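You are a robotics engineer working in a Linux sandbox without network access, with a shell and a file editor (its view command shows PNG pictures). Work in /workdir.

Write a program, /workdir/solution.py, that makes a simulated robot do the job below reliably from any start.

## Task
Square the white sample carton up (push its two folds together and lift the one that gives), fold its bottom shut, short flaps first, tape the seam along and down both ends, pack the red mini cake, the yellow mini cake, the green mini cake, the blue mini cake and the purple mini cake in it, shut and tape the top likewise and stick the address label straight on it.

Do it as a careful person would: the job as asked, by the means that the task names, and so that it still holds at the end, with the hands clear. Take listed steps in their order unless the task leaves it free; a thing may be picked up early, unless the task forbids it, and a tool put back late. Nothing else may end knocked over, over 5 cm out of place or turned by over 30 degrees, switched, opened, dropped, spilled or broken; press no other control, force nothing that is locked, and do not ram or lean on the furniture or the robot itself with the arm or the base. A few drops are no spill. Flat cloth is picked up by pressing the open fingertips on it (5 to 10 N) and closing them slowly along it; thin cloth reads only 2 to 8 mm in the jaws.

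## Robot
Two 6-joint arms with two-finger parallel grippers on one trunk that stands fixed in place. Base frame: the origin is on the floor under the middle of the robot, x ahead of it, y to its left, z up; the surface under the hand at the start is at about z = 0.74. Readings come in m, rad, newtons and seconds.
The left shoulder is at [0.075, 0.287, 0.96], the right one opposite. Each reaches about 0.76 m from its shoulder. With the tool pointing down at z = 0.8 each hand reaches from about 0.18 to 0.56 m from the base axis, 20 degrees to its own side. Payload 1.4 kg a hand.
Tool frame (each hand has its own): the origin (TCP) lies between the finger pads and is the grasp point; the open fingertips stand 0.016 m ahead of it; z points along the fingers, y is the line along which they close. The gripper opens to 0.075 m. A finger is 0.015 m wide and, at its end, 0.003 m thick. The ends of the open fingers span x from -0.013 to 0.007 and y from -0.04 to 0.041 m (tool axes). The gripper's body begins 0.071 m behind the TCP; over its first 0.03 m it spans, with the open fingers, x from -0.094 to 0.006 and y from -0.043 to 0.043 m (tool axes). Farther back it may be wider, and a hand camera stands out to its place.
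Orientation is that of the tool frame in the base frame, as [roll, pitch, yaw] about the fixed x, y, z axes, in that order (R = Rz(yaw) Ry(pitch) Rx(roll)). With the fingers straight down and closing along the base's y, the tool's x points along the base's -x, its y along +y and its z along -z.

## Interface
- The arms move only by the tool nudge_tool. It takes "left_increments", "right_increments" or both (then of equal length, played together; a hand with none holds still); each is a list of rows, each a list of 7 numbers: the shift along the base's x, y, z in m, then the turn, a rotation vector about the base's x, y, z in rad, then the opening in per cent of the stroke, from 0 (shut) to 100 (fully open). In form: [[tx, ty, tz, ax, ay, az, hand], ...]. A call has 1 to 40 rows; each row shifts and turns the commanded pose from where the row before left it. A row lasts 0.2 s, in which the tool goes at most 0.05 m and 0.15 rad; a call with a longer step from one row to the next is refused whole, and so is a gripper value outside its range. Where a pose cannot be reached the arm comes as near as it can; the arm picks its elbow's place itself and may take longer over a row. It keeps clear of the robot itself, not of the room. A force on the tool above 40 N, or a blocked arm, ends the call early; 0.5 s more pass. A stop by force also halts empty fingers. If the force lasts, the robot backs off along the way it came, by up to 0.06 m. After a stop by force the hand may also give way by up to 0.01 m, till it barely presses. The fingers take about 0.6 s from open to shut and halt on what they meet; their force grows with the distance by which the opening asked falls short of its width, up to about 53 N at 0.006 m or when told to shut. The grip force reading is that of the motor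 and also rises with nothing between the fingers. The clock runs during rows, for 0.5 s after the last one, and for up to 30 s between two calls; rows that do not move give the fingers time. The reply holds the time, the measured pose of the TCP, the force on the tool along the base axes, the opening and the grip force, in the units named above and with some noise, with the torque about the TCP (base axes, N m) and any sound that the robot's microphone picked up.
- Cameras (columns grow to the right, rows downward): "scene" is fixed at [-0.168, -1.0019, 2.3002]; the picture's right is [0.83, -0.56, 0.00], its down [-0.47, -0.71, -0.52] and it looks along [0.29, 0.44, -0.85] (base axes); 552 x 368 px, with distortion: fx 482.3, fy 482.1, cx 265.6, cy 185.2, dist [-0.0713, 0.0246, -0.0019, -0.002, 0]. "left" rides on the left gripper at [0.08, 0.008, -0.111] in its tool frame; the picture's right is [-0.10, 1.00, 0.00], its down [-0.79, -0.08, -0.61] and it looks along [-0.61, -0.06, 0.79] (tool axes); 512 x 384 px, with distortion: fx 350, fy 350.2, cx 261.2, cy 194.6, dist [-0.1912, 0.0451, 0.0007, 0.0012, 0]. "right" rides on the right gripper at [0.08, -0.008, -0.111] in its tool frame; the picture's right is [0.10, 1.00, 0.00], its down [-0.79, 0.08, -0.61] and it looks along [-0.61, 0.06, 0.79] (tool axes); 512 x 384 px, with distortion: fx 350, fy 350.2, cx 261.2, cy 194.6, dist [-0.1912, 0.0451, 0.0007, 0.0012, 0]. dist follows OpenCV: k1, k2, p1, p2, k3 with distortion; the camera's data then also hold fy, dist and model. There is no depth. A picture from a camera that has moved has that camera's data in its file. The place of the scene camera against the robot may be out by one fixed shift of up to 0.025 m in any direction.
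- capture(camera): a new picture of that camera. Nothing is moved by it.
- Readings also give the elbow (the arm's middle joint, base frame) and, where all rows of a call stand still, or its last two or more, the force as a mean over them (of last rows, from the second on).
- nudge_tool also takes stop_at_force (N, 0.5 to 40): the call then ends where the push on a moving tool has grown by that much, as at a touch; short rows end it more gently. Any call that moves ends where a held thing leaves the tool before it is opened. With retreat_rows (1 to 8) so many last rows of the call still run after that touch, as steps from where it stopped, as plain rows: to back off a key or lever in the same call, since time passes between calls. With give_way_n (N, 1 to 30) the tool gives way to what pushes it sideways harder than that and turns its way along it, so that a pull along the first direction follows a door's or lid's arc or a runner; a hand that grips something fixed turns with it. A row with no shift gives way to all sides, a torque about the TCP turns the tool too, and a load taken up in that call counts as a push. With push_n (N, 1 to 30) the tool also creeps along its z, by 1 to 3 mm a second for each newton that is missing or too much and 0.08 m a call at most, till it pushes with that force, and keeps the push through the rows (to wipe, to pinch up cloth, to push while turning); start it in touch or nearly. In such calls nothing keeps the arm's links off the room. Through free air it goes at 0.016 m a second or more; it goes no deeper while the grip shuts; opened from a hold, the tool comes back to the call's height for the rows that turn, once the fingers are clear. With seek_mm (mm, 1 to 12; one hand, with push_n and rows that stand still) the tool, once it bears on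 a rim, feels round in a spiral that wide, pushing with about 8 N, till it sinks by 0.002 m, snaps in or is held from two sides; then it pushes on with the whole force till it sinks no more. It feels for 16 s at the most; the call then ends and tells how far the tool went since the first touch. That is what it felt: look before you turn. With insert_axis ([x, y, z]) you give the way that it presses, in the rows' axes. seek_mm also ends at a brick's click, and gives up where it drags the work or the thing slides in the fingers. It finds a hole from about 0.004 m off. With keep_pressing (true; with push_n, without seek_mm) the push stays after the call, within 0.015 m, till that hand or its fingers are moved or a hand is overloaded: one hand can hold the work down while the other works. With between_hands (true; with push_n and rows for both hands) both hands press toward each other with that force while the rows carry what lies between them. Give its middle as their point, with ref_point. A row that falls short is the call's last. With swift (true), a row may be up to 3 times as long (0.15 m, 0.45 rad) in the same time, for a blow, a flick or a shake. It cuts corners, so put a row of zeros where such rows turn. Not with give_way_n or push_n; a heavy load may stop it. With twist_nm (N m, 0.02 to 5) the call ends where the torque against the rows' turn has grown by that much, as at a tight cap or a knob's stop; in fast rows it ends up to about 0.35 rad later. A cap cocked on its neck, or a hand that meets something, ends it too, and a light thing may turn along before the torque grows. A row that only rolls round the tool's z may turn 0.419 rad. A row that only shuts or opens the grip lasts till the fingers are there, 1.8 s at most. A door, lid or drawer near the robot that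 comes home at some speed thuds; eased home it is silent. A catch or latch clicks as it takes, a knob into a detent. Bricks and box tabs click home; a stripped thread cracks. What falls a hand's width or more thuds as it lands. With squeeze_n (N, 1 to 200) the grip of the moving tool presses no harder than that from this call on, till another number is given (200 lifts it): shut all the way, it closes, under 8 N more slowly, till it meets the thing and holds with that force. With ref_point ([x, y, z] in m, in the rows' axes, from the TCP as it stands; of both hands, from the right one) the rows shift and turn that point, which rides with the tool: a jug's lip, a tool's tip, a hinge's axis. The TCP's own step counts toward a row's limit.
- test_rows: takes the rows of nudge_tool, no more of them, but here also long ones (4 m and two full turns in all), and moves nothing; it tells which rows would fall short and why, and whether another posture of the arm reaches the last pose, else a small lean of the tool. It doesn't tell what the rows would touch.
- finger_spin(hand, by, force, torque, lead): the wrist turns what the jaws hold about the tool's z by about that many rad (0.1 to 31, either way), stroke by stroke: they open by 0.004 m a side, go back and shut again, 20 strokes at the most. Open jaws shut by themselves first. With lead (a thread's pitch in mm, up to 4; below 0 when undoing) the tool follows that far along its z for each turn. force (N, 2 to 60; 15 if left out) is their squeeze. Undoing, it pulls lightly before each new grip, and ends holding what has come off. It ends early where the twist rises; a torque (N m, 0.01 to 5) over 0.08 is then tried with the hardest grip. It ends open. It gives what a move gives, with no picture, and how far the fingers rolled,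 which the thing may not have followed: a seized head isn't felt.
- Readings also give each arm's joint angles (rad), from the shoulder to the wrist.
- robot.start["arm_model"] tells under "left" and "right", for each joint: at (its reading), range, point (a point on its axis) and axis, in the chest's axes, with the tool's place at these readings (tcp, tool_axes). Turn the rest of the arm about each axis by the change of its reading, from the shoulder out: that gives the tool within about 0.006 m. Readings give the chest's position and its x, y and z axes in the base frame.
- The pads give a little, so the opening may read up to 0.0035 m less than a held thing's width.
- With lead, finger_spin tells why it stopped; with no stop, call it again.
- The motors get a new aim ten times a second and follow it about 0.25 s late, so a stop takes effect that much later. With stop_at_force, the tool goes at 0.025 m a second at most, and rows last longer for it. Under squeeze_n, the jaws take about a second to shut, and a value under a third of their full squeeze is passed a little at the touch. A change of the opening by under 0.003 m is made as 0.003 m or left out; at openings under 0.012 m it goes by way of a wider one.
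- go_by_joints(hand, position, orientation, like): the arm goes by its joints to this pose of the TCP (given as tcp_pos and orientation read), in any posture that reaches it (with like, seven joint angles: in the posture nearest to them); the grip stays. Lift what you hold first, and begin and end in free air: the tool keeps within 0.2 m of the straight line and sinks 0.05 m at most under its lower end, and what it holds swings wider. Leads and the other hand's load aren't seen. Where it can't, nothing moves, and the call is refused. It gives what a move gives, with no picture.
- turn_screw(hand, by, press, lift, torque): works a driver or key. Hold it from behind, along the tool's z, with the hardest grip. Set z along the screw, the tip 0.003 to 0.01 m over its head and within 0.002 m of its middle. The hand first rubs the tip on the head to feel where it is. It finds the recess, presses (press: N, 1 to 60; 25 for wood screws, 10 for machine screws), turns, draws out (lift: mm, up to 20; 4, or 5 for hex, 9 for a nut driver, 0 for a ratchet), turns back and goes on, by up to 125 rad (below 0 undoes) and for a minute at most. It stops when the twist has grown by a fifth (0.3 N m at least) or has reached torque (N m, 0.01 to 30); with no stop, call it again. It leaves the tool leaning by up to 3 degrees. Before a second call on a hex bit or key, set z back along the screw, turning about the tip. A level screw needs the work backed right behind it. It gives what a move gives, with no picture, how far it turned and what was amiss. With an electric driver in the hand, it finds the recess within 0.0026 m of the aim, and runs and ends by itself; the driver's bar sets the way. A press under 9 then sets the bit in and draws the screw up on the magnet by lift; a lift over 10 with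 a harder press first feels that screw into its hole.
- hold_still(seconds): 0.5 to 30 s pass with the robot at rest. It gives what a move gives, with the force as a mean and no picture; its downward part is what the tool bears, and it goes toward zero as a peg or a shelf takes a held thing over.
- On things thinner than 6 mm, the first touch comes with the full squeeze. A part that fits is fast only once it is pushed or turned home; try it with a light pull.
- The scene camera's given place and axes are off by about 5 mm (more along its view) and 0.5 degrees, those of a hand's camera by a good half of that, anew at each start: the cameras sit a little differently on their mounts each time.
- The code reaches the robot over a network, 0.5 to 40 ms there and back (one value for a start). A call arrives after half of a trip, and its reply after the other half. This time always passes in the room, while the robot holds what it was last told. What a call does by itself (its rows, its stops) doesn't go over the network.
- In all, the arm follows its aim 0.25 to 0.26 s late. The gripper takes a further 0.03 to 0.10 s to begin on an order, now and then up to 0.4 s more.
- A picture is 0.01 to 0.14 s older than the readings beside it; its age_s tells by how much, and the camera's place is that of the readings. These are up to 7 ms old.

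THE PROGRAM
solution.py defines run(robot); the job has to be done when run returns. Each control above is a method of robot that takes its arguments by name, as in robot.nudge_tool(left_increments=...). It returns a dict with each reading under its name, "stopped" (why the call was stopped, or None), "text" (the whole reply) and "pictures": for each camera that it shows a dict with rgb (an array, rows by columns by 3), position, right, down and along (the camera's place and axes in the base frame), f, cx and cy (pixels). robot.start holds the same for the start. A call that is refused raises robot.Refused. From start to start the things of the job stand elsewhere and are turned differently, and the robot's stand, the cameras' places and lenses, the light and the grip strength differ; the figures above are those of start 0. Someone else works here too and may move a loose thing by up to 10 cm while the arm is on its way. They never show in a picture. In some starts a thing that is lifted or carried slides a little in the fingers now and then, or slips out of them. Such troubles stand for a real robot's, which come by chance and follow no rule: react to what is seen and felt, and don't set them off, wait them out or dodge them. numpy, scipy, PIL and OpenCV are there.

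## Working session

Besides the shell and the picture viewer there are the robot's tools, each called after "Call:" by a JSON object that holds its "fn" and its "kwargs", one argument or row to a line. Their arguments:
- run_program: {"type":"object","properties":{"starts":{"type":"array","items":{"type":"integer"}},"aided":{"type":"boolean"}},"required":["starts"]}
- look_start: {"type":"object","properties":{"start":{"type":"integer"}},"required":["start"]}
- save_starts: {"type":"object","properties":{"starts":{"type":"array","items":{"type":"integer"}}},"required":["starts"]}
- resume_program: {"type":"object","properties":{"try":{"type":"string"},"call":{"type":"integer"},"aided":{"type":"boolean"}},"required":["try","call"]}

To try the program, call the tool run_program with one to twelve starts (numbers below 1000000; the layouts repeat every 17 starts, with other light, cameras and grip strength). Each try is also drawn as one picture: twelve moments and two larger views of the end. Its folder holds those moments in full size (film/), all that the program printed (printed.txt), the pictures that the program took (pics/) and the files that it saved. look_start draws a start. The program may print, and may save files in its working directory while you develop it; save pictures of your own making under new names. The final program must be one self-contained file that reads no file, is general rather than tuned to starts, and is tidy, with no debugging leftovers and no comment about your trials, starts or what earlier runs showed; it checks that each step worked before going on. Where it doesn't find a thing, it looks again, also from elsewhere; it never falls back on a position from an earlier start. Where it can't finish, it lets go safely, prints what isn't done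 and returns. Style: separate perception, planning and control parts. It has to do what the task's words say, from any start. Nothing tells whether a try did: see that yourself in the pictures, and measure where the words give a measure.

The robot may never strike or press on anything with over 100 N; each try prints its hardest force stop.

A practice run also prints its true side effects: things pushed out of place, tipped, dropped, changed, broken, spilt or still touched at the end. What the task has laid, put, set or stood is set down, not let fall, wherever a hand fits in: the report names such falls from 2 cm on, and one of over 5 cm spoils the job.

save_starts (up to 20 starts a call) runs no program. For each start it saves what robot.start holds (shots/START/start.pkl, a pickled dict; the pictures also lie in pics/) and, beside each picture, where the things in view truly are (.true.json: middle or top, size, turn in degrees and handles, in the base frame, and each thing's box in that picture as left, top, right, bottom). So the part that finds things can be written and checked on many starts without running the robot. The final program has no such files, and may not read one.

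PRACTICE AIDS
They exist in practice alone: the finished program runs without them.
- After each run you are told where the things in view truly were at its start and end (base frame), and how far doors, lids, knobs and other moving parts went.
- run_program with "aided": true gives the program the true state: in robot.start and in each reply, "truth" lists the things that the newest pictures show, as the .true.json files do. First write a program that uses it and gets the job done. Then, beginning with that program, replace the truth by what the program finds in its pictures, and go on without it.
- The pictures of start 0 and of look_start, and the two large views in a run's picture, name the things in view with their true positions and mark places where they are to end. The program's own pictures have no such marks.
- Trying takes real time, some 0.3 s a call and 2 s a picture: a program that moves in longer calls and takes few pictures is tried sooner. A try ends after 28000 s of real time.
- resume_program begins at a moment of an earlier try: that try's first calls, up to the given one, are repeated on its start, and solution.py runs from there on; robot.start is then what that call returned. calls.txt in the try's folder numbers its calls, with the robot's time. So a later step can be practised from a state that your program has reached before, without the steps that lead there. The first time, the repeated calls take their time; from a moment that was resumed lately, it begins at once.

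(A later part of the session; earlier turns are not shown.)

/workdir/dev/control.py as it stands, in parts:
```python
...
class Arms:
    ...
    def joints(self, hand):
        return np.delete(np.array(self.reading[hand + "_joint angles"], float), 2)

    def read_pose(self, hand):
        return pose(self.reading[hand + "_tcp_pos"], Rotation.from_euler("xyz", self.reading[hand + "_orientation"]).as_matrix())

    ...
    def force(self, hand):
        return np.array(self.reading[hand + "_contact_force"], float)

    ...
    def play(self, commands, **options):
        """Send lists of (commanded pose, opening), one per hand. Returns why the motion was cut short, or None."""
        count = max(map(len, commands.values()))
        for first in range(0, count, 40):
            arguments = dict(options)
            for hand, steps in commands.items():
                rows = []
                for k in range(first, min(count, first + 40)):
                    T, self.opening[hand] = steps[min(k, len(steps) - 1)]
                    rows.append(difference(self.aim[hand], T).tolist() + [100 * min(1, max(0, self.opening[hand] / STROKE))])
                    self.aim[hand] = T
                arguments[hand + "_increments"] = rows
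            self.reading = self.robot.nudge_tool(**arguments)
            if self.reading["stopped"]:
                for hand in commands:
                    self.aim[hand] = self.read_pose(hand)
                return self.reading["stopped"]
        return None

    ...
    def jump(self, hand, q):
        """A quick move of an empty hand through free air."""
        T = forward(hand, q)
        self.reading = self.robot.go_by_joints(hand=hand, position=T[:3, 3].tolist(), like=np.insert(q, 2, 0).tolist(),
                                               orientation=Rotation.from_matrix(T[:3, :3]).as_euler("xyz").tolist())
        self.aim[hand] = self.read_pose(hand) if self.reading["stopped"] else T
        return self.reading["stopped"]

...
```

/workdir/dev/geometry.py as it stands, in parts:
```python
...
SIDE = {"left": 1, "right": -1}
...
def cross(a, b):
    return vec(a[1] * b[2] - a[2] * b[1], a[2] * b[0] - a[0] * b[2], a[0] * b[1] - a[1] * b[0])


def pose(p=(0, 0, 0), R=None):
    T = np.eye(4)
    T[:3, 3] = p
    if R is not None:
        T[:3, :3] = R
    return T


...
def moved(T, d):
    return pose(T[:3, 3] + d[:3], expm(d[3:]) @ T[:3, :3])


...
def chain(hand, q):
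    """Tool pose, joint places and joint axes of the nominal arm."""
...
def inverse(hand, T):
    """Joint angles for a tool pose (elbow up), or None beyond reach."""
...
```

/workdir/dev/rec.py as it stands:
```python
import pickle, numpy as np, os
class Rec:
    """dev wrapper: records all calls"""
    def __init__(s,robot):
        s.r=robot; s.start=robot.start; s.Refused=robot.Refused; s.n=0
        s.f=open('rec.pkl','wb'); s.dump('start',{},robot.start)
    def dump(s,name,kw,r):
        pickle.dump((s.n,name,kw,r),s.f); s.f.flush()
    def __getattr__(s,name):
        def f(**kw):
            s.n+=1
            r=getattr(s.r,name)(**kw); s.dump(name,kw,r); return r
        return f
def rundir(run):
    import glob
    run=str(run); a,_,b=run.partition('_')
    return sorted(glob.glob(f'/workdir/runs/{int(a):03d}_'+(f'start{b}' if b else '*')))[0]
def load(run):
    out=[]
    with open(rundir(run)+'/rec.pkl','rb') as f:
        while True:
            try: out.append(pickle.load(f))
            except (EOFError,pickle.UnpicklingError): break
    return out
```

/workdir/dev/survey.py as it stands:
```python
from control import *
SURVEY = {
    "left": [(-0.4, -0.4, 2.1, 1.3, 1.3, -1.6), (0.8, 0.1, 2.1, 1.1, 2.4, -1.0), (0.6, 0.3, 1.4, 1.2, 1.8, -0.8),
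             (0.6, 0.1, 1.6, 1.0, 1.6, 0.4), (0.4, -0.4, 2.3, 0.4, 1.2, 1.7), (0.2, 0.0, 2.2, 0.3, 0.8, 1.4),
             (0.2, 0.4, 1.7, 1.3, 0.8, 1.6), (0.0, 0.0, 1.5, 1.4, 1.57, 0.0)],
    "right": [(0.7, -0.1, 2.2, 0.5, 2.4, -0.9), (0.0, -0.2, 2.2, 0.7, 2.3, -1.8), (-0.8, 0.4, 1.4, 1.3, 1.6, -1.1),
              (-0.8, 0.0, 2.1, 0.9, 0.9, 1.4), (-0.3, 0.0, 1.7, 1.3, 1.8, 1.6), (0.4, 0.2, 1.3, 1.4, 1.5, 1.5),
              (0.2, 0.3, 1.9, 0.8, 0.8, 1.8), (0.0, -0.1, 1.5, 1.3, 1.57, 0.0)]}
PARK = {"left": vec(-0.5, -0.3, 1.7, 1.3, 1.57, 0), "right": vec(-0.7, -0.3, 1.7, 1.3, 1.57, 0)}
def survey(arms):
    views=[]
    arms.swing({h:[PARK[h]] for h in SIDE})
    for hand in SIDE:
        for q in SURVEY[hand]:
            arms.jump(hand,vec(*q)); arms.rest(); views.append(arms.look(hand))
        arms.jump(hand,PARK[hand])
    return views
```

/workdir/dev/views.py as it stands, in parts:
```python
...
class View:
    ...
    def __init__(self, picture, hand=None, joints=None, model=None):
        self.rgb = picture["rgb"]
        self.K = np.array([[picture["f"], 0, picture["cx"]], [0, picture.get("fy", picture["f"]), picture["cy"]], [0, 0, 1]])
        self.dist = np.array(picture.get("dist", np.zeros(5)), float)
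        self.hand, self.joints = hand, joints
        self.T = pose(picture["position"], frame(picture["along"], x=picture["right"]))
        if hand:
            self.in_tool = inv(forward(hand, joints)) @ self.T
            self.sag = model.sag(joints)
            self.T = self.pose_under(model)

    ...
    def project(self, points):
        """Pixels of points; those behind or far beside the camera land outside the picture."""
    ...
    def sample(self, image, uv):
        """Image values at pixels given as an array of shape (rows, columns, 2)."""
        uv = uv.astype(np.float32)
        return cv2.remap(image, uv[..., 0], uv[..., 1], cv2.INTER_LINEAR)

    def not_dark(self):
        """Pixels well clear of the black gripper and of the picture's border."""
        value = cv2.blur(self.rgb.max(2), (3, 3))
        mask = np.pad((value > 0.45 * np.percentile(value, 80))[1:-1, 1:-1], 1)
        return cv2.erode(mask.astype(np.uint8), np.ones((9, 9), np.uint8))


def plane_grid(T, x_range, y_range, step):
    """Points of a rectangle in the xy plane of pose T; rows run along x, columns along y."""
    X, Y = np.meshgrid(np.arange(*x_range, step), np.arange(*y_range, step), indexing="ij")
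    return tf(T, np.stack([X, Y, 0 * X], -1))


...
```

Call:
{"fn": "run_program", "kwargs": {
  "starts": [3,11,15,10],
  "aided": true
}}

```text
start 3: the program ran to its end; ended at 73 s after 74 calls; force stops 0; side effects: none; picture: runs/006_start3/film.png
truly, at the start (base frame, m): white sample carton middle [0.372, -0.214, 0.742], turned -88.0 degrees; mini cake middle [0.294, 0.19, 0.76], turned 18.0 degrees; white sample carton inside top [0.327, -0.216, 0.828], turned -88.0 degrees; mini cake middle [0.327, 0.031, 0.76], turned -106.0 degrees; mini cake middle [0.42, -0.016, 0.76], turned -171.0 degrees; mini cake middle [0.541, -0.087, 0.76], turned 9.0 degrees; mini cake middle [0.376, 0.221, 0.76], turned -108.0 degrees; address label middle [0.537, 0.071, 0.815], turned -88.0 degrees; white sample carton left bottom flap middle [0.28, -0.183, 0.749], turned to 0.0 degrees (shut 90.0, open 0.0); white sample carton left wall middle [0.37, -0.179, 0.749], turned to 2.0 degrees (shut 90.0, open 0.0); white sample carton front bottom flap middle [0.278, -0.218, 0.742], turned to 0.0 degrees (shut 90.0, open 0.0); white sample carton left top flap middle [0.46, -0.175, 0.749], turned to 0.0 degrees (shut 90.0, open 0.0); white sample carton front top flap middle [0.465, -0.21, 0.742], turned to 0.0 degrees (shut 90.0, open 0.0); white sample carton back bottom flap middle [0.285, -0.388, 0.752], turned to 0.0 degrees (shut 90.0, open 0.0); white sample carton back wall middle [0.379, -0.384, 0.752], turned to 178.0 degrees (shut 90.0, open 0.0); white sample carton right bottom flap middle [0.29, -0.423, 0.745], turned to -0.0 degrees (shut 90.0, open 0.0)
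truly, at the end (base frame, m): white sample carton middle [0.372, -0.214, 0.742], turned -88.0 degrees; mini cake middle [0.294, 0.19, 0.76], turned 18.0 degrees; mini cake middle [0.327, 0.031, 0.76], turned -106.0 degrees; mini cake middle [0.42, -0.016, 0.76], turned -171.0 degrees; mini cake middle [0.541, -0.087, 0.76], turned 9.0 degrees; mini cake middle [0.376, 0.221, 0.76], turned -108.0 degrees; address label middle [0.537, 0.071, 0.815], turned -88.0 degrees; white sample carton back wall middle [0.378, -0.384, 0.752], turned to 178.0 degrees (shut 90.0, open 0.0); white sample carton right wall middle [0.38, -0.419, 0.745], turned to 2.0 degrees (shut 90.0, open 0.0); white sample carton back bottom flap middle [0.284, -0.387, 0.752], turned to 0.0 degrees (shut 90.0, open 0.0); white sample carton right bottom flap middle [0.29, -0.422, 0.745], turned to 0.0 degrees (shut 90.0, open 0.0); white sample carton back top flap middle [0.472, -0.38, 0.752], turned to 0.0 degrees (shut 90.0, open 0.0); white sample carton right top flap middle [0.469, -0.415, 0.745], turned to 0.0 degrees (shut 90.0, open 0.0); white sample carton front bottom flap middle [0.278, -0.218, 0.742], turned to -0.0 degrees (shut 90.0, open 0.0); white sample carton front top flap middle [0.465, -0.21, 0.742], turned to -0.0 degrees (shut 90.0, open 0.0); white sample carton left wall middle [0.37, -0.179, 0.749], turned to 2.0 degrees (shut 90.0, open 0.0)
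truly, parts that move: white sample carton left bottom flap turns from 90 (shut) to 0 (open) degrees: 0 at the start, 0 to 0 on the way, 0 at the end; white sample carton left wall turns from 90 (shut) to 0 (open) degrees: 2 at the start, 2 to 2 on the way, 2 at the end; white sample carton front bottom flap turns from 90 (shut) to 0 (open) degrees: 0 at the start, 0 to 0 on the way, -0 at the end; white sample carton left top flap turns from 90 (shut) to 0 (open) degrees: 0 at the start, 0 to 0 on the way, 0 at the end; white sample carton front top flap turns from 90 (shut) to 0 (open) degrees: 0 at the start, 0 to 0 on the way, -0 at the end; white sample carton back bottom flap turns from 90 (shut) to 0 (open) degrees: 0 at the start, 0 to 0 on the way, 0 at the end; white sample carton back wall turns from 90 (shut) to 0 (open) degrees: 178 at the start, 178 to 178 on the way, 178 at the end; white sample carton right bottom flap turns from 90 (shut) to 0 (open) degrees: -0 at the start, -0 to -0 on the way, 0 at the end

start 11: the program ran to its end; ended at 70 s after 74 calls; force stops 0; side effects: none; picture: runs/006_start11/film.png
truly, at the start (base frame, m): white sample carton middle [0.56, -0.272, 0.742], turned -117.0 degrees; mini cake middle [0.452, 0.166, 0.76], turned 175.0 degrees; white sample carton inside top [0.521, -0.252, 0.828], turned -117.0 degrees; mini cake middle [0.383, -0.078, 0.76], turned -116.0 degrees; mini cake middle [0.544, 0.041, 0.76], turned -102.0 degrees; mini cake middle [0.542, 0.13, 0.76], turned 67.0 degrees; mini cake middle [0.503, -0.052, 0.76], turned -178.0 degrees; address label middle [0.657, 0.004, 0.815], turned -111.0 degrees; white sample carton front bottom flap middle [0.477, -0.229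, 0.742], turned to 0.0 degrees (shut 90.0, open 0.0); white sample carton left bottom flap middle [0.496, -0.2, 0.749], turned to 0.0 degrees (shut 90.0, open 0.0); white sample carton back bottom flap middle [0.4, -0.381, 0.752], turned to 0.0 degrees (shut 90.0, open 0.0); white sample carton right bottom flap middle [0.388, -0.414, 0.745], turned to -0.0 degrees (shut 90.0, open 0.0); white sample carton left wall middle [0.576, -0.24, 0.749], turned to 2.0 degrees (shut 90.0, open 0.0); white sample carton back wall middle [0.484, -0.423, 0.752], turned to 178.0 degrees (shut 90.0, open 0.0)
truly, at the end (base frame, m): white sample carton middle [0.561, -0.273, 0.742], turned -118.0 degrees; mini cake middle [0.452, 0.166, 0.76], turned 175.0 degrees; white sample carton inside top [0.522, -0.252, 0.829], turned -118.0 degrees; mini cake middle [0.383, -0.078, 0.76], turned -116.0 degrees; mini cake middle [0.544, 0.041, 0.76], turned -102.0 degrees; mini cake middle [0.542, 0.13, 0.76], turned 67.0 degrees; mini cake middle [0.503, -0.052, 0.76], turned -178.0 degrees; address label middle [0.657, 0.004, 0.815], turned -111.0 degrees; white sample carton back wall middle [0.482, -0.423, 0.752], turned to 178.0 degrees (shut 90.0, open 0.0); white sample carton back bottom flap middle [0.399, -0.38, 0.752], turned to 0.0 degrees (shut 90.0, open 0.0); white sample carton back top flap middle [0.565, -0.467, 0.752], turned to 0.0 degrees (shut 90.0, open 0.0); white sample carton front bottom flap middle [0.478, -0.229, 0.742], turned to -0.0 degrees (shut 90.0, open 0.0); white sample carton front top flap middle [0.644, -0.316, 0.742], turned to -0.0 degrees (shut 90.0, open 0.0); white sample carton left wall middle [0.577, -0.241, 0.749], turned to 2.0 degrees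 (shut 90.0, open 0.0); white sample carton left bottom flap middle [0.498, -0.2, 0.749], turned to 0.0 degrees (shut 90.0, open 0.0); white sample carton left top flap middle [0.657, -0.283, 0.749], turned to 0.0 degrees (shut 90.0, open 0.0)
truly, parts that move: white sample carton front bottom flap turns from 90 (shut) to 0 (open) degrees: 0 at the start, 0 to 0 on the way, -0 at the end; white sample carton left bottom flap turns from 90 (shut) to 0 (open) degrees: 0 at the start, 0 to 0 on the way, 0 at the end; white sample carton back bottom flap turns from 90 (shut) to 0 (open) degrees: 0 at the start, 0 to 0 on the way, 0 at the end; white sample carton right bottom flap turns from 90 (shut) to 0 (open) degrees: -0 at the start, -0 to -0 on the way, -0 at the end; white sample carton left wall turns from 90 (shut) to 0 (open) degrees: 2 at the start, 2 to 2 on the way, 2 at the end; white sample carton back wall turns from 90 (shut) to 0 (open) degrees: 178 at the start, 178 to 178 on the way, 178 at the end; white sample carton left top flap turns from 90 (shut) to 0 (open) degrees: 0 at the start, 0 to 0 on the way, 0 at the end; white sample carton front top flap turns from 90 (shut) to 0 (open) degrees: 0 at the start, 0 to 0 on the way, -0 at the end

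start 15: the program ran to its end; ended at 63 s after 63 calls; force stops 0; side effects: none; picture: runs/006_start15/film.png
truly, at the start (base frame, m): white sample carton middle [0.312, -0.197, 0.742], turned -97.0 degrees; mini cake middle [0.332, 0.266, 0.76], turned -66.0 degrees; white sample carton inside top [0.268, -0.191, 0.828], turned -97.0 degrees; mini cake middle [0.253, -0.013, 0.76], turned -125.0 degrees; mini cake middle [0.227, 0.13, 0.76], turned 151.0 degrees; mini cake middle [0.362, 0.134, 0.76], turned -94.0 degrees; mini cake middle [0.359, 0.034, 0.76], turned -30.0 degrees; address label middle [0.463, 0.167, 0.815], turned -81.0 degrees; white sample carton left wall middle [0.316, -0.162, 0.749], turned to 2.0 degrees (shut 90.0, open 0.0); white sample carton left top flap middle [0.406, -0.173, 0.749], turned to 0.0 degrees (shut 90.0, open 0.0); white sample carton front top flap middle [0.405, -0.208, 0.742], turned to 0.0 degrees (shut 90.0, open 0.0); white sample carton left bottom flap middle [0.227, -0.151, 0.749], turned to 0.0 degrees (shut 90.0, open 0.0); white sample carton front bottom flap middle [0.219, -0.185, 0.742], turned to 0.0 degrees (shut 90.0, open 0.0); label feeder middle [0.489, 0.171, 0.777], turned -81.0 degrees; white sample carton back wall middle [0.291, -0.365, 0.752], turned to 178.0 degrees (shut 90.0, open 0.0); white sample carton back top flap middle [0.385, -0.377, 0.752], turned to 0.0 degrees (shut 90.0, open 0.0)
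truly, at the end (base frame, m): white sample carton middle [0.312, -0.197, 0.742], turned -97.0 degrees; mini cake middle [0.332, 0.266, 0.76], turned -66.0 degrees; white sample carton inside top [0.268, -0.191, 0.829], turned -97.0 degrees; mini cake middle [0.253, -0.013, 0.76], turned -125.0 degrees; mini cake middle [0.362, 0.134, 0.76], turned -94.0 degrees; mini cake middle [0.359, 0.034, 0.76], turned -30.0 degrees; address label middle [0.463, 0.167, 0.815], turned -81.0 degrees; white sample carton back wall middle [0.291, -0.365, 0.752], turned to 178.0 degrees (shut 90.0, open 0.0); white sample carton right wall middle [0.287, -0.4, 0.745], turned to 2.0 degrees (shut 90.0, open 0.0); white sample carton back bottom flap middle [0.198, -0.353, 0.752], turned to 0.0 degrees (shut 90.0, open 0.0); white sample carton right bottom flap middle [0.197, -0.389, 0.745], turned to 0.0 degrees (shut 90.0, open 0.0); white sample carton back top flap middle [0.384, -0.377, 0.752], turned to 0.0 degrees (shut 90.0, open 0.0); white sample carton right top flap middle [0.376, -0.411, 0.745], turned to 0.0 degrees (shut 90.0, open 0.0); white sample carton front bottom flap middle [0.219, -0.185, 0.742], turned to -0.0 degrees (shut 90.0, open 0.0); white sample carton front top flap middle [0.405, -0.208, 0.742], turned to -0.0 degrees (shut 90.0, open 0.0); white sample carton left wall middle [0.317, -0.162, 0.749], turned to 2.0 degrees (shut 90.0, open 0.0)
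truly, parts that move: white sample carton left wall turns from 90 (shut) to 0 (open) degrees: 2 at the start, 2 to 2 on the way, 2 at the end; white sample carton left top flap turns from 90 (shut) to 0 (open) degrees: 0 at the start, 0 to 0 on the way, 0 at the end; white sample carton front top flap turns from 90 (shut) to 0 (open) degrees: 0 at the start, 0 to 0 on the way, -0 at the end; white sample carton left bottom flap turns from 90 (shut) to 0 (open) degrees: 0 at the start, 0 to 0 on the way, 0 at the end; white sample carton front bottom flap turns from 90 (shut) to 0 (open) degrees: 0 at the start, 0 to 0 on the way, -0 at the end; white sample carton back wall turns from 90 (shut) to 0 (open) degrees: 178 at the start, 178 to 178 on the way, 178 at the end; white sample carton back top flap turns from 90 (shut) to 0 (open) degrees: 0 at the start, 0 to 0 on the way, 0 at the end; white sample carton right wall turns from 90 (shut) to 0 (open) degrees: 2 at the start, 2 to 2 on the way, 2 at the end

start 10: the program ran to its end; ended at 71 s after 74 calls; force stops 0; side effects: none; picture: runs/006_start10/film.png
truly, at the start (base frame, m): white sample carton middle [0.434, -0.293, 0.742], turned -46.0 degrees; mini cake middle [0.266, 0.2, 0.76], turned 76.0 degrees; white sample carton inside top [0.402, -0.324, 0.828], turned -46.0 degrees; mini cake middle [0.264, 0.007, 0.76], turned 45.0 degrees; mini cake middle [0.364, -0.081, 0.76], turned -24.0 degrees; mini cake middle [0.468, 0.163, 0.76], turned 174.0 degrees; mini cake middle [0.428, 0.062, 0.76], turned -34.0 degrees; address label middle [0.558, 0.041, 0.815], turned -101.0 degrees; white sample carton left bottom flap middle [0.345, -0.331, 0.749], turned to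 0.0 degrees (shut 90.0, open 0.0); white sample carton left wall middle [0.409, -0.268, 0.749], turned to 2.0 degrees (shut 90.0, open 0.0); white sample carton front bottom flap middle [0.366, -0.359, 0.742], turned to 0.0 degrees (shut 90.0, open 0.0); white sample carton left top flap middle [0.474, -0.206, 0.749], turned to 0.0 degrees (shut 90.0, open 0.0); white sample carton front top flap middle [0.501, -0.228, 0.742], turned to 0.0 degrees (shut 90.0, open 0.0); white sample carton back wall middle [0.552, -0.415, 0.752], turned to 178.0 degrees (shut 90.0, open 0.0); white sample carton back bottom flap middle [0.485, -0.481, 0.752], turned to 0.0 degrees (shut 90.0, open 0.0); white sample carton back top flap middle [0.619, -0.35, 0.752], turned to 0.0 degrees (shut 90.0, open 0.0)
truly, at the end (base frame, m): white sample carton inside top [0.402, -0.324, 0.829], turned -46.0 degrees; mini cake middle [0.264, 0.007, 0.76], turned 45.0 degrees; mini cake middle [0.364, -0.081, 0.76], turned -24.0 degrees; mini cake middle [0.468, 0.163, 0.76], turned 174.0 degrees; mini cake middle [0.428, 0.062, 0.76], turned -34.0 degrees; address label middle [0.558, 0.041, 0.815], turned -101.0 degrees; white sample carton back wall middle [0.552, -0.415, 0.752], turned to 178.0 degrees (shut 90.0, open 0.0); white sample carton back bottom flap middle [0.484, -0.481, 0.752], turned to 0.0 degrees (shut 90.0, open 0.0); white sample carton right bottom flap middle [0.512, -0.503, 0.745], turned to 0.0 degrees (shut 90.0, open 0.0); white sample carton back top flap middle [0.619, -0.35, 0.752], turned to 0.0 degrees (shut 90.0, open 0.0); white sample carton front bottom flap middle [0.366, -0.359, 0.742], turned to -0.0 degrees (shut 90.0, open 0.0); white sample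 carton left wall middle [0.409, -0.268, 0.749], turned to 2.0 degrees (shut 90.0, open 0.0); white sample carton left bottom flap middle [0.345, -0.331, 0.749], turned to 0.0 degrees (shut 90.0, open 0.0); white sample carton left top flap middle [0.474, -0.206, 0.749], turned to 0.0 degrees (shut 90.0, open 0.0); red tape gun middle [0.478, -0.684, 0.769], turned 41.0 degrees; leaflet middle [0.818, -0.226, 0.873], turned -81.0 degrees
truly, parts that move: white sample carton left bottom flap turns from 90 (shut) to 0 (open) degrees: 0 at the start, 0 to 0 on the way, 0 at the end; white sample carton left wall turns from 90 (shut) to 0 (open) degrees: 2 at the start, 2 to 2 on the way, 2 at the end; white sample carton front bottom flap turns from 90 (shut) to 0 (open) degrees: 0 at the start, 0 to 0 on the way, -0 at the end; white sample carton left top flap turns from 90 (shut) to 0 (open) degrees: 0 at the start, 0 to 0 on the way, 0 at the end; white sample carton front top flap turns from 90 (shut) to 0 (open) degrees: 0 at the start, 0 to 0 on the way, -0 at the end; white sample carton back wall turns from 90 (shut) to 0 (open) degrees: 178 at the start, 178 to 178 on the way, 178 at the end; white sample carton back bottom flap turns from 90 (shut) to 0 (open) degrees: 0 at the start, 0 to 0 on the way, 0 at the end; white sample carton back top flap turns from 90 (shut) to 0 (open) degrees: 0 at the start, 0 to 0 on the way, 0 at the end
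```

```bash
cd /workdir; for s in 3 11; do cat runs/006_start$s/log.txt; done; head -1 runs/006_start15/log.txt;  head -1 runs/006_start10/log.txt; cd dev; cat > mosaic.py <<'EOF'
from views import *
from rec import rundir,load
import pickle,sys,warnings
warnings.simplefilter('ignore')
def mosaic(views,z,step=.0015):
    grid=plane_grid(pose((0,0,z)),(.1,1.0),(-.9,.5),step); ims=[]
    for v in views:
        uv=v.project(grid); im=v.sample(v.rgb,uv).astype(np.float32); im[v.sample(v.not_dark(),uv)==0]=np.nan; ims.append(im)
    return np.nan_to_num(np.nanmedian(ims,0)).astype(np.uint8)
if __name__=='__main__':
    out=[]
    for r in sys.argv[1:]:
        views,sc,models=pickle.load(open(rundir(r)+'/survey.pkl','rb'))
        im=mosaic(views,.75).copy()
        for t in {str(t):t for _,_,_,x in load(r) for t in x.get('truth',[])}.values():
            for k in ('centre','pivot'):
                if k in t: cv2.drawMarker(im,(int(round((t[k][1]+.9)/.0015)),int(round((t[k][0]-.1)/.0015))),(255,0,255),0,6)
        out.append(im[::-1,::-1,::-1])
    if len(out)%2: out.append(out[0]*0)
    cv2.imwrite('../tmp/m.png',np.vstack([np.hstack(out[i:i+2]) for i in range(0,len(out),2)]))
EOF
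python3 mosaic.py 6_3 6_11 6_15 6_10; python3 -c "
from rec import load
print({str(t) for _,_,_,x in load('6_10') for t in x.get('truth',[]) if 'carton' not in t['name'] and 'cake' not in t['name']})"
```

```text
misfit 0.3166663421241632 57.675477027893066 19.1240291595459
0.15 0 [ 379. -384.  772.] [ 382.3 -383.8  777.2] [0.3 1.1 1.9]
0.15 1 [ 379. -384.  768.] [ 381.3 -384.2  772. ] [-2.7  1.9  2.5]
0.15 2 [ 379. -384.  764.] [ 381.1 -383.5  768. ] [ 0.6 -0.4  2. ]
0.15 3 [ 379. -384.  760.] [ 382.6 -383.9  764.8] [ 0.4 -0.1  1.8]
0.15 4 [ 379. -384.  756.] [ 381.2 -383.5  759.6] [-1.6 -0.6  2. ]
0.15 5 [ 379. -384.  752.] [ 382.2 -383.8  755.9] [-1.5 -0.3  2.2]
0.15 6 [ 379. -384.  748.] [ 381.  -383.4  752. ] [-0.2 -0.9  2. ]
0.15 7 [ 379. -384.  744.] [ 381.7 -384.   750.2] [-0.7 -0.1  4.7]
0.15 8 [ 379. -384.  740.] [ 381.7 -384.   750.2] [-0.5  0.8  6.7]
0.8 0 [ 379. -384.  772.] [ 381.3 -384.3  774.8] [ 0.7 -0.4  3.3]
0.8 1 [ 379. -384.  768.] [ 381.1 -384.6  769.4] [ 0.3 -0.3  3.2]
0.8 2 [ 379. -384.  764.] [ 381.3 -385.4  765.8] [-0.2  0.6  4.6]
0.8 3 [ 379. -384.  760.] [ 381.1 -384.3  762. ] [0.5 0.  3.2]
0.8 4 [ 379. -384.  756.] [ 380.5 -384.1  757.7] [ 0.6 -0.8  3. ]
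0.8 5 [ 379. -384.  752.] [ 383.3 -384.8  755.7] [ 0.3 -0.6  2.6]
0.8 6 [ 379. -384.  748.] [ 386.2 -385.5  754.3] [-0.9 -1.1  4.5]
0.8 7 [ 379. -384.  744.] [ 389.7 -386.7  754.1] [-0.7  0.4  6.2]
0.8 8 [ 379. -384.  740.] [ 393.8 -387.3  754. ] [-1.9 -1.   5.4]
misfit 0.34377616678769396 53.83313870429993 16.69075083732605
0.15 0 [ 484. -423.  772.] [ 485.8 -424.1  779. ] [0.4 0.2 1.8]
0.15 1 [ 484. -423.  768.] [ 486.3 -424.3  774.9] [-0.1 -0.7  1.2]
0.15 2 [ 484. -423.  764.] [ 486.5 -424.3  771. ] [-0.9 -0.1  1.3]
0.15 3 [ 484. -423.  760.] [ 486.1 -424.7  766.4] [ 0.6 -0.5  1.9]
0.15 4 [ 484. -423.  756.] [ 486.7 -424.4  763. ] [0.7 0.1 1. ]
0.15 5 [ 484. -423.  752.] [ 486.6 -424.4  759.3] [ 2.  -0.3  0.7]
0.15 6 [ 484. -423.  748.] [ 487.8 -424.7  755.5] [-0.2  0.5  1.5]
0.15 7 [ 484. -423.  744.] [ 487.4 -425.1  753.3] [ 1.7 -1.   2.5]
0.15 8 [ 484. -423.  740.] [ 487.5 -424.7  753.3] [-1.9  0.9  4.3]
0.8 0 [ 484. -423.  772.] [ 485.6 -425.3  776.6] [0.5 0.5 2.8]
0.8 1 [ 484. -423.  768.] [ 485.2 -423.8  771.4] [-1.9 -0.1  1.3]
0.8 2 [ 484. -423.  764.] [ 484.9 -424.2  766.8] [-0.4  0.1  2.4]
0.8 3 [ 484. -423.  760.] [ 485.2 -424.2  763. ] [-0.3  0.6  2. ]
0.8 4 [ 484. -423.  756.] [ 486.  -424.   760.3] [-1.1 -0.1  2. ]
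0.8 5 [ 484. -423.  752.] [ 488.2 -425.1  758.2] [0.4 0.4 4.2]
0.8 6 [ 484. -423.  748.] [ 490.6 -425.3  757.2] [-2.   0.1  2.7]
0.8 7 [ 484. -423.  744.] [ 493.1 -426.   756.3] [-0.5  1.   3.3]
0.8 8 [ 484. -423.  740.] [ 496.8 -427.6  756.8] [-1.2 -0.5  4.6]
misfit 0.34834598513102216 57.72794985771179 18.94507908821106
misfit 0.25880173505014326 57.8789918422699 17.66437792778015
{"{'name': 'label feeder', 'centre': [0.584, 0.036, 0.777], 'size': [0.12, 0.118, 0.075], 'yaw': -101.0, 'tilt': 0, 'foot_top_z': [0.74, 0.815]}", "{'name': 'address label', 'centre': [0.558, 0.041, 0.815], 'size': [0.076, 0.114, 0.0], 'yaw': -101.0, 'tilt': 0, 'foot_top_z': [0.814, 0.816]}", "{'name': 'red tape gun', 'centre': [0.478, -0.684, 0.769], 'size': [0.307, 0.125, 0.058], 'yaw': 41.0, 'tilt': 0, 'foot_top_z': [0.74, 0.798], 'handles': [[0.419, -0.759, 0.769]]}"}
```

View /workdir/tmp/m.png

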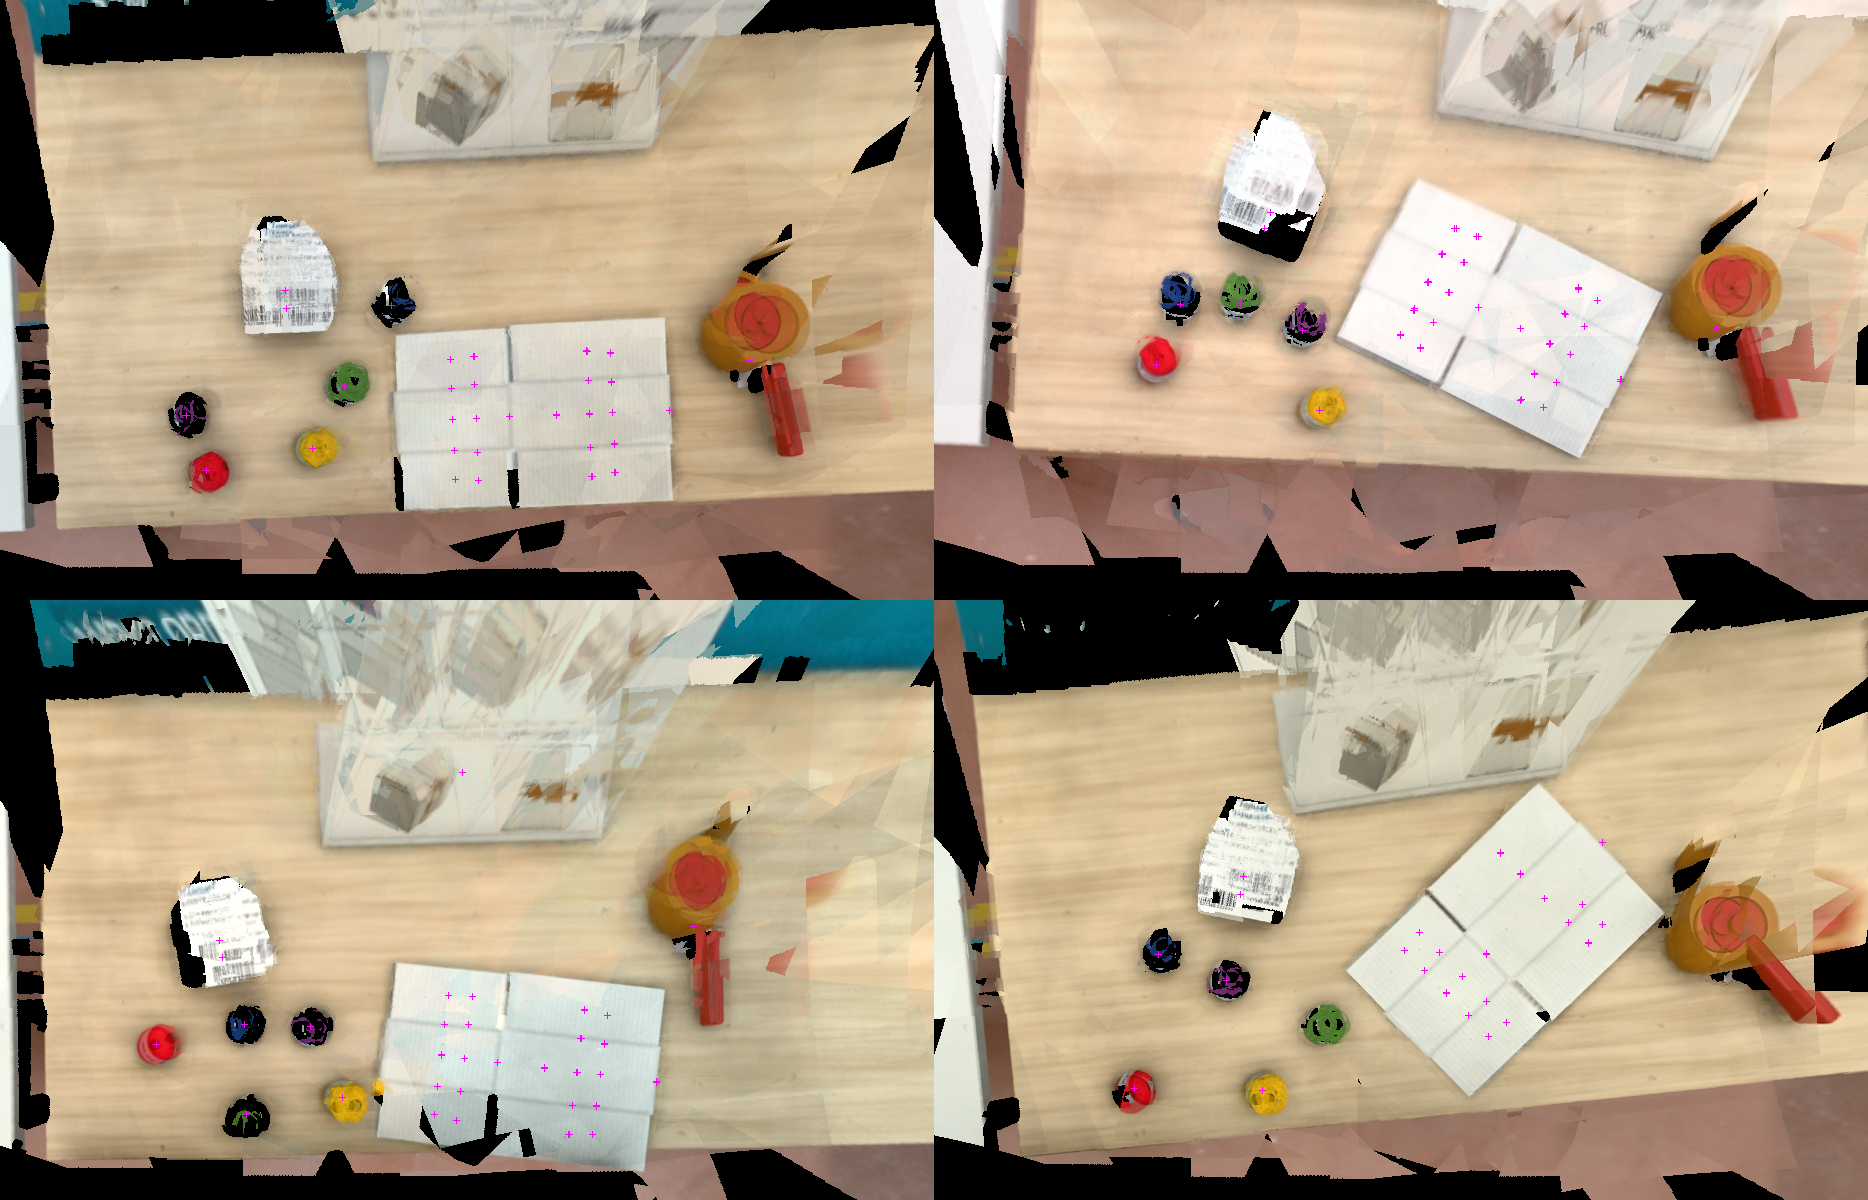

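```bash
cd /workdir
cd dev; sed -n '49,54p' ../runs/006_start3/calls.txt; cat > stiff.py <<'EOF'
from control import *
from rec import load
import sys
np.set_printoptions(precision=3,suppress=True,linewidth=170)
def replay(R):
    a=None
    for n,name,kw,r in R:
        if name=='start': a={h:pose(r[h+'_tcp_pos'],Rotation.from_euler('xyz',r[h+'_orientation']).as_matrix()) for h in SIDE}
        if name=='go_by_joints': a[kw['hand']]=pose(kw['position'],Rotation.from_euler('xyz',kw['orientation']).as_matrix())
        if name=='nudge_tool':
            for h in SIDE:
                for row in kw.get(h+'_increments',[]): a[h]=moved(a[h],np.array(row[:6]))
        if 'time' in r: yield n,name,dict(a),r
if __name__=='__main__':
  X=[];Y=[]
  for run in sys.argv[1:]:
    for n,name,a,r in replay(load(run)):
        h='right'; q=np.delete(r[h+'_joint angles'],2); qc=inverse(h,a[h]); T,P,A=chain(h,q)
        J=np.r_[np.cross(A,T[:3,3]-P).T,A.T]; tau=J.T@np.r_[r[h+'_contact_force'],r[h+'_torque']]
        if name!='go_by_joints': X.append(q-qc);Y.append(tau)
        if n>68: print(n,q-qc,tau)
  X=np.array(X);Y=np.array(Y); print('k',(X*Y).sum(0)/(X*X).sum(0),'dq rms',X.std(0),'mean',X.mean(0),'tau rms',Y.std(0))
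EOF
python3 stiff.py 6_3 6_11 6_10
```

```text
49 40.1 s hold_still
50 40.2 s capture
51 41.3 s go_by_joints
52 41.4 s capture
53 55.1 s nudge_tool
54 56.0 s nudge_tool
69 [ 0.002 -0.006 -0.004  0.007  0.002  0.001] [-0.199 -0.96  -0.899 -0.488  0.108 -0.027]
70 [ 0.002 -0.006 -0.005 -0.006  0.003  0.001] [-0.172 -0.776 -0.647 -0.363  0.103 -0.023]
71 [ 0.002 -0.008 -0.005 -0.017  0.003  0.001] [-0.329 -1.212 -0.626 -0.492  0.147 -0.102]
72 [ 0.001 -0.014 -0.005 -0.029  0.003  0.001] [ 0.079 -1.687 -0.872 -0.698 -0.045  0.025]
73 [ 0.002 -0.018 -0.005 -0.047  0.003  0.001] [-0.451 -1.373 -0.408 -0.518  0.222 -0.066]
74 [ 0.001  0.009  0.006 -0.011  0.002  0.003] [-0.22   0.942  0.879  0.405  0.094 -0.028]
69 [-0.001 -0.01  -0.005  0.01  -0.     0.   ] [-0.185 -0.549 -0.04   0.     0.059  0.005]
70 [-0.002 -0.011 -0.006  0.    -0.     0.   ] [ 0.186 -1.708 -1.169 -0.573 -0.064  0.039]
71 [-0.001 -0.016 -0.006 -0.006 -0.     0.   ] [-0.214 -0.707  0.114  0.028  0.11  -0.043]
72 [-0.001 -0.02  -0.006 -0.015 -0.     0.   ] [ 0.369 -1.223 -0.569 -0.331 -0.146  0.027]
73 [-0.002 -0.025 -0.005 -0.03  -0.     0.   ] [-0.372 -1.697 -0.79  -0.456  0.14  -0.033]
74 [-0.001  0.013  0.003 -0.006  0.002 -0.   ] [-0.151  0.905  0.728  0.299  0.068 -0.045]
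69 [-0.002 -0.01  -0.007  0.011 -0.002  0.001] [-0.025 -0.994 -0.321 -0.143 -0.004  0.041]
70 [-0.002 -0.008 -0.005  0.009 -0.002  0.001] [ 0.108 -0.572 -0.372 -0.158 -0.025 -0.006]
71 [-0.002 -0.01  -0.006  0.008 -0.002  0.001] [-0.308 -1.134 -0.515 -0.233  0.087 -0.004]
72 [-0.002 -0.015 -0.006 -0.    -0.002  0.001] [-0.181 -0.979 -0.417 -0.176  0.047 -0.019]
73 [-0.002 -0.017 -0.004 -0.01  -0.002  0.001] [-0.017 -1.266 -0.321 -0.177 -0.03   0.029]
74 [-0.003  0.014  0.009 -0.004 -0.002  0.   ] [ 0.102  0.752  1.488  0.721 -0.032  0.023]
k [ 0.809 38.215 62.552  0.542 -2.315 -1.489] dq rms [0.002 0.011 0.008 0.01  0.005 0.003] mean [-0.001 -0.004 -0.003  0.002  0.     0.001] tau rms [0.236 0.649 0.759 0.507 0.109 0.058]
```

```bash
cd /workdir; ls; ls dev runs; wc -l dev/*.py
```

```text
dev
pics
runs
shots
solution.py
start0
tmp
dev:
__pycache__
ba.py
cam0.py
control.py
ctl0.py
exp3.py
fitk.py
geometry.py
kin.py
mba.py
mont.py
mosaic.py
old
pick_survey.py
rec.py
sfm.py
stiff.py
survey.py
views.py

runs:
002_start1
003_start6
004_start6
005_start3
005_start4
006_start10
006_start11
006_start15
006_start3
   62 dev/ba.py
   29 dev/cam0.py
  132 dev/control.py
   17 dev/ctl0.py
   21 dev/exp3.py
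   51 dev/fitk.py
  220 dev/geometry.py
   70 dev/kin.py
   82 dev/mba.py
   14 dev/mont.py
   20 dev/mosaic.py
   59 dev/pick_survey.py
   24 dev/rec.py
   47 dev/sfm.py
   22 dev/stiff.py
   17 dev/survey.py
  212 dev/views.py
 1099 total
```

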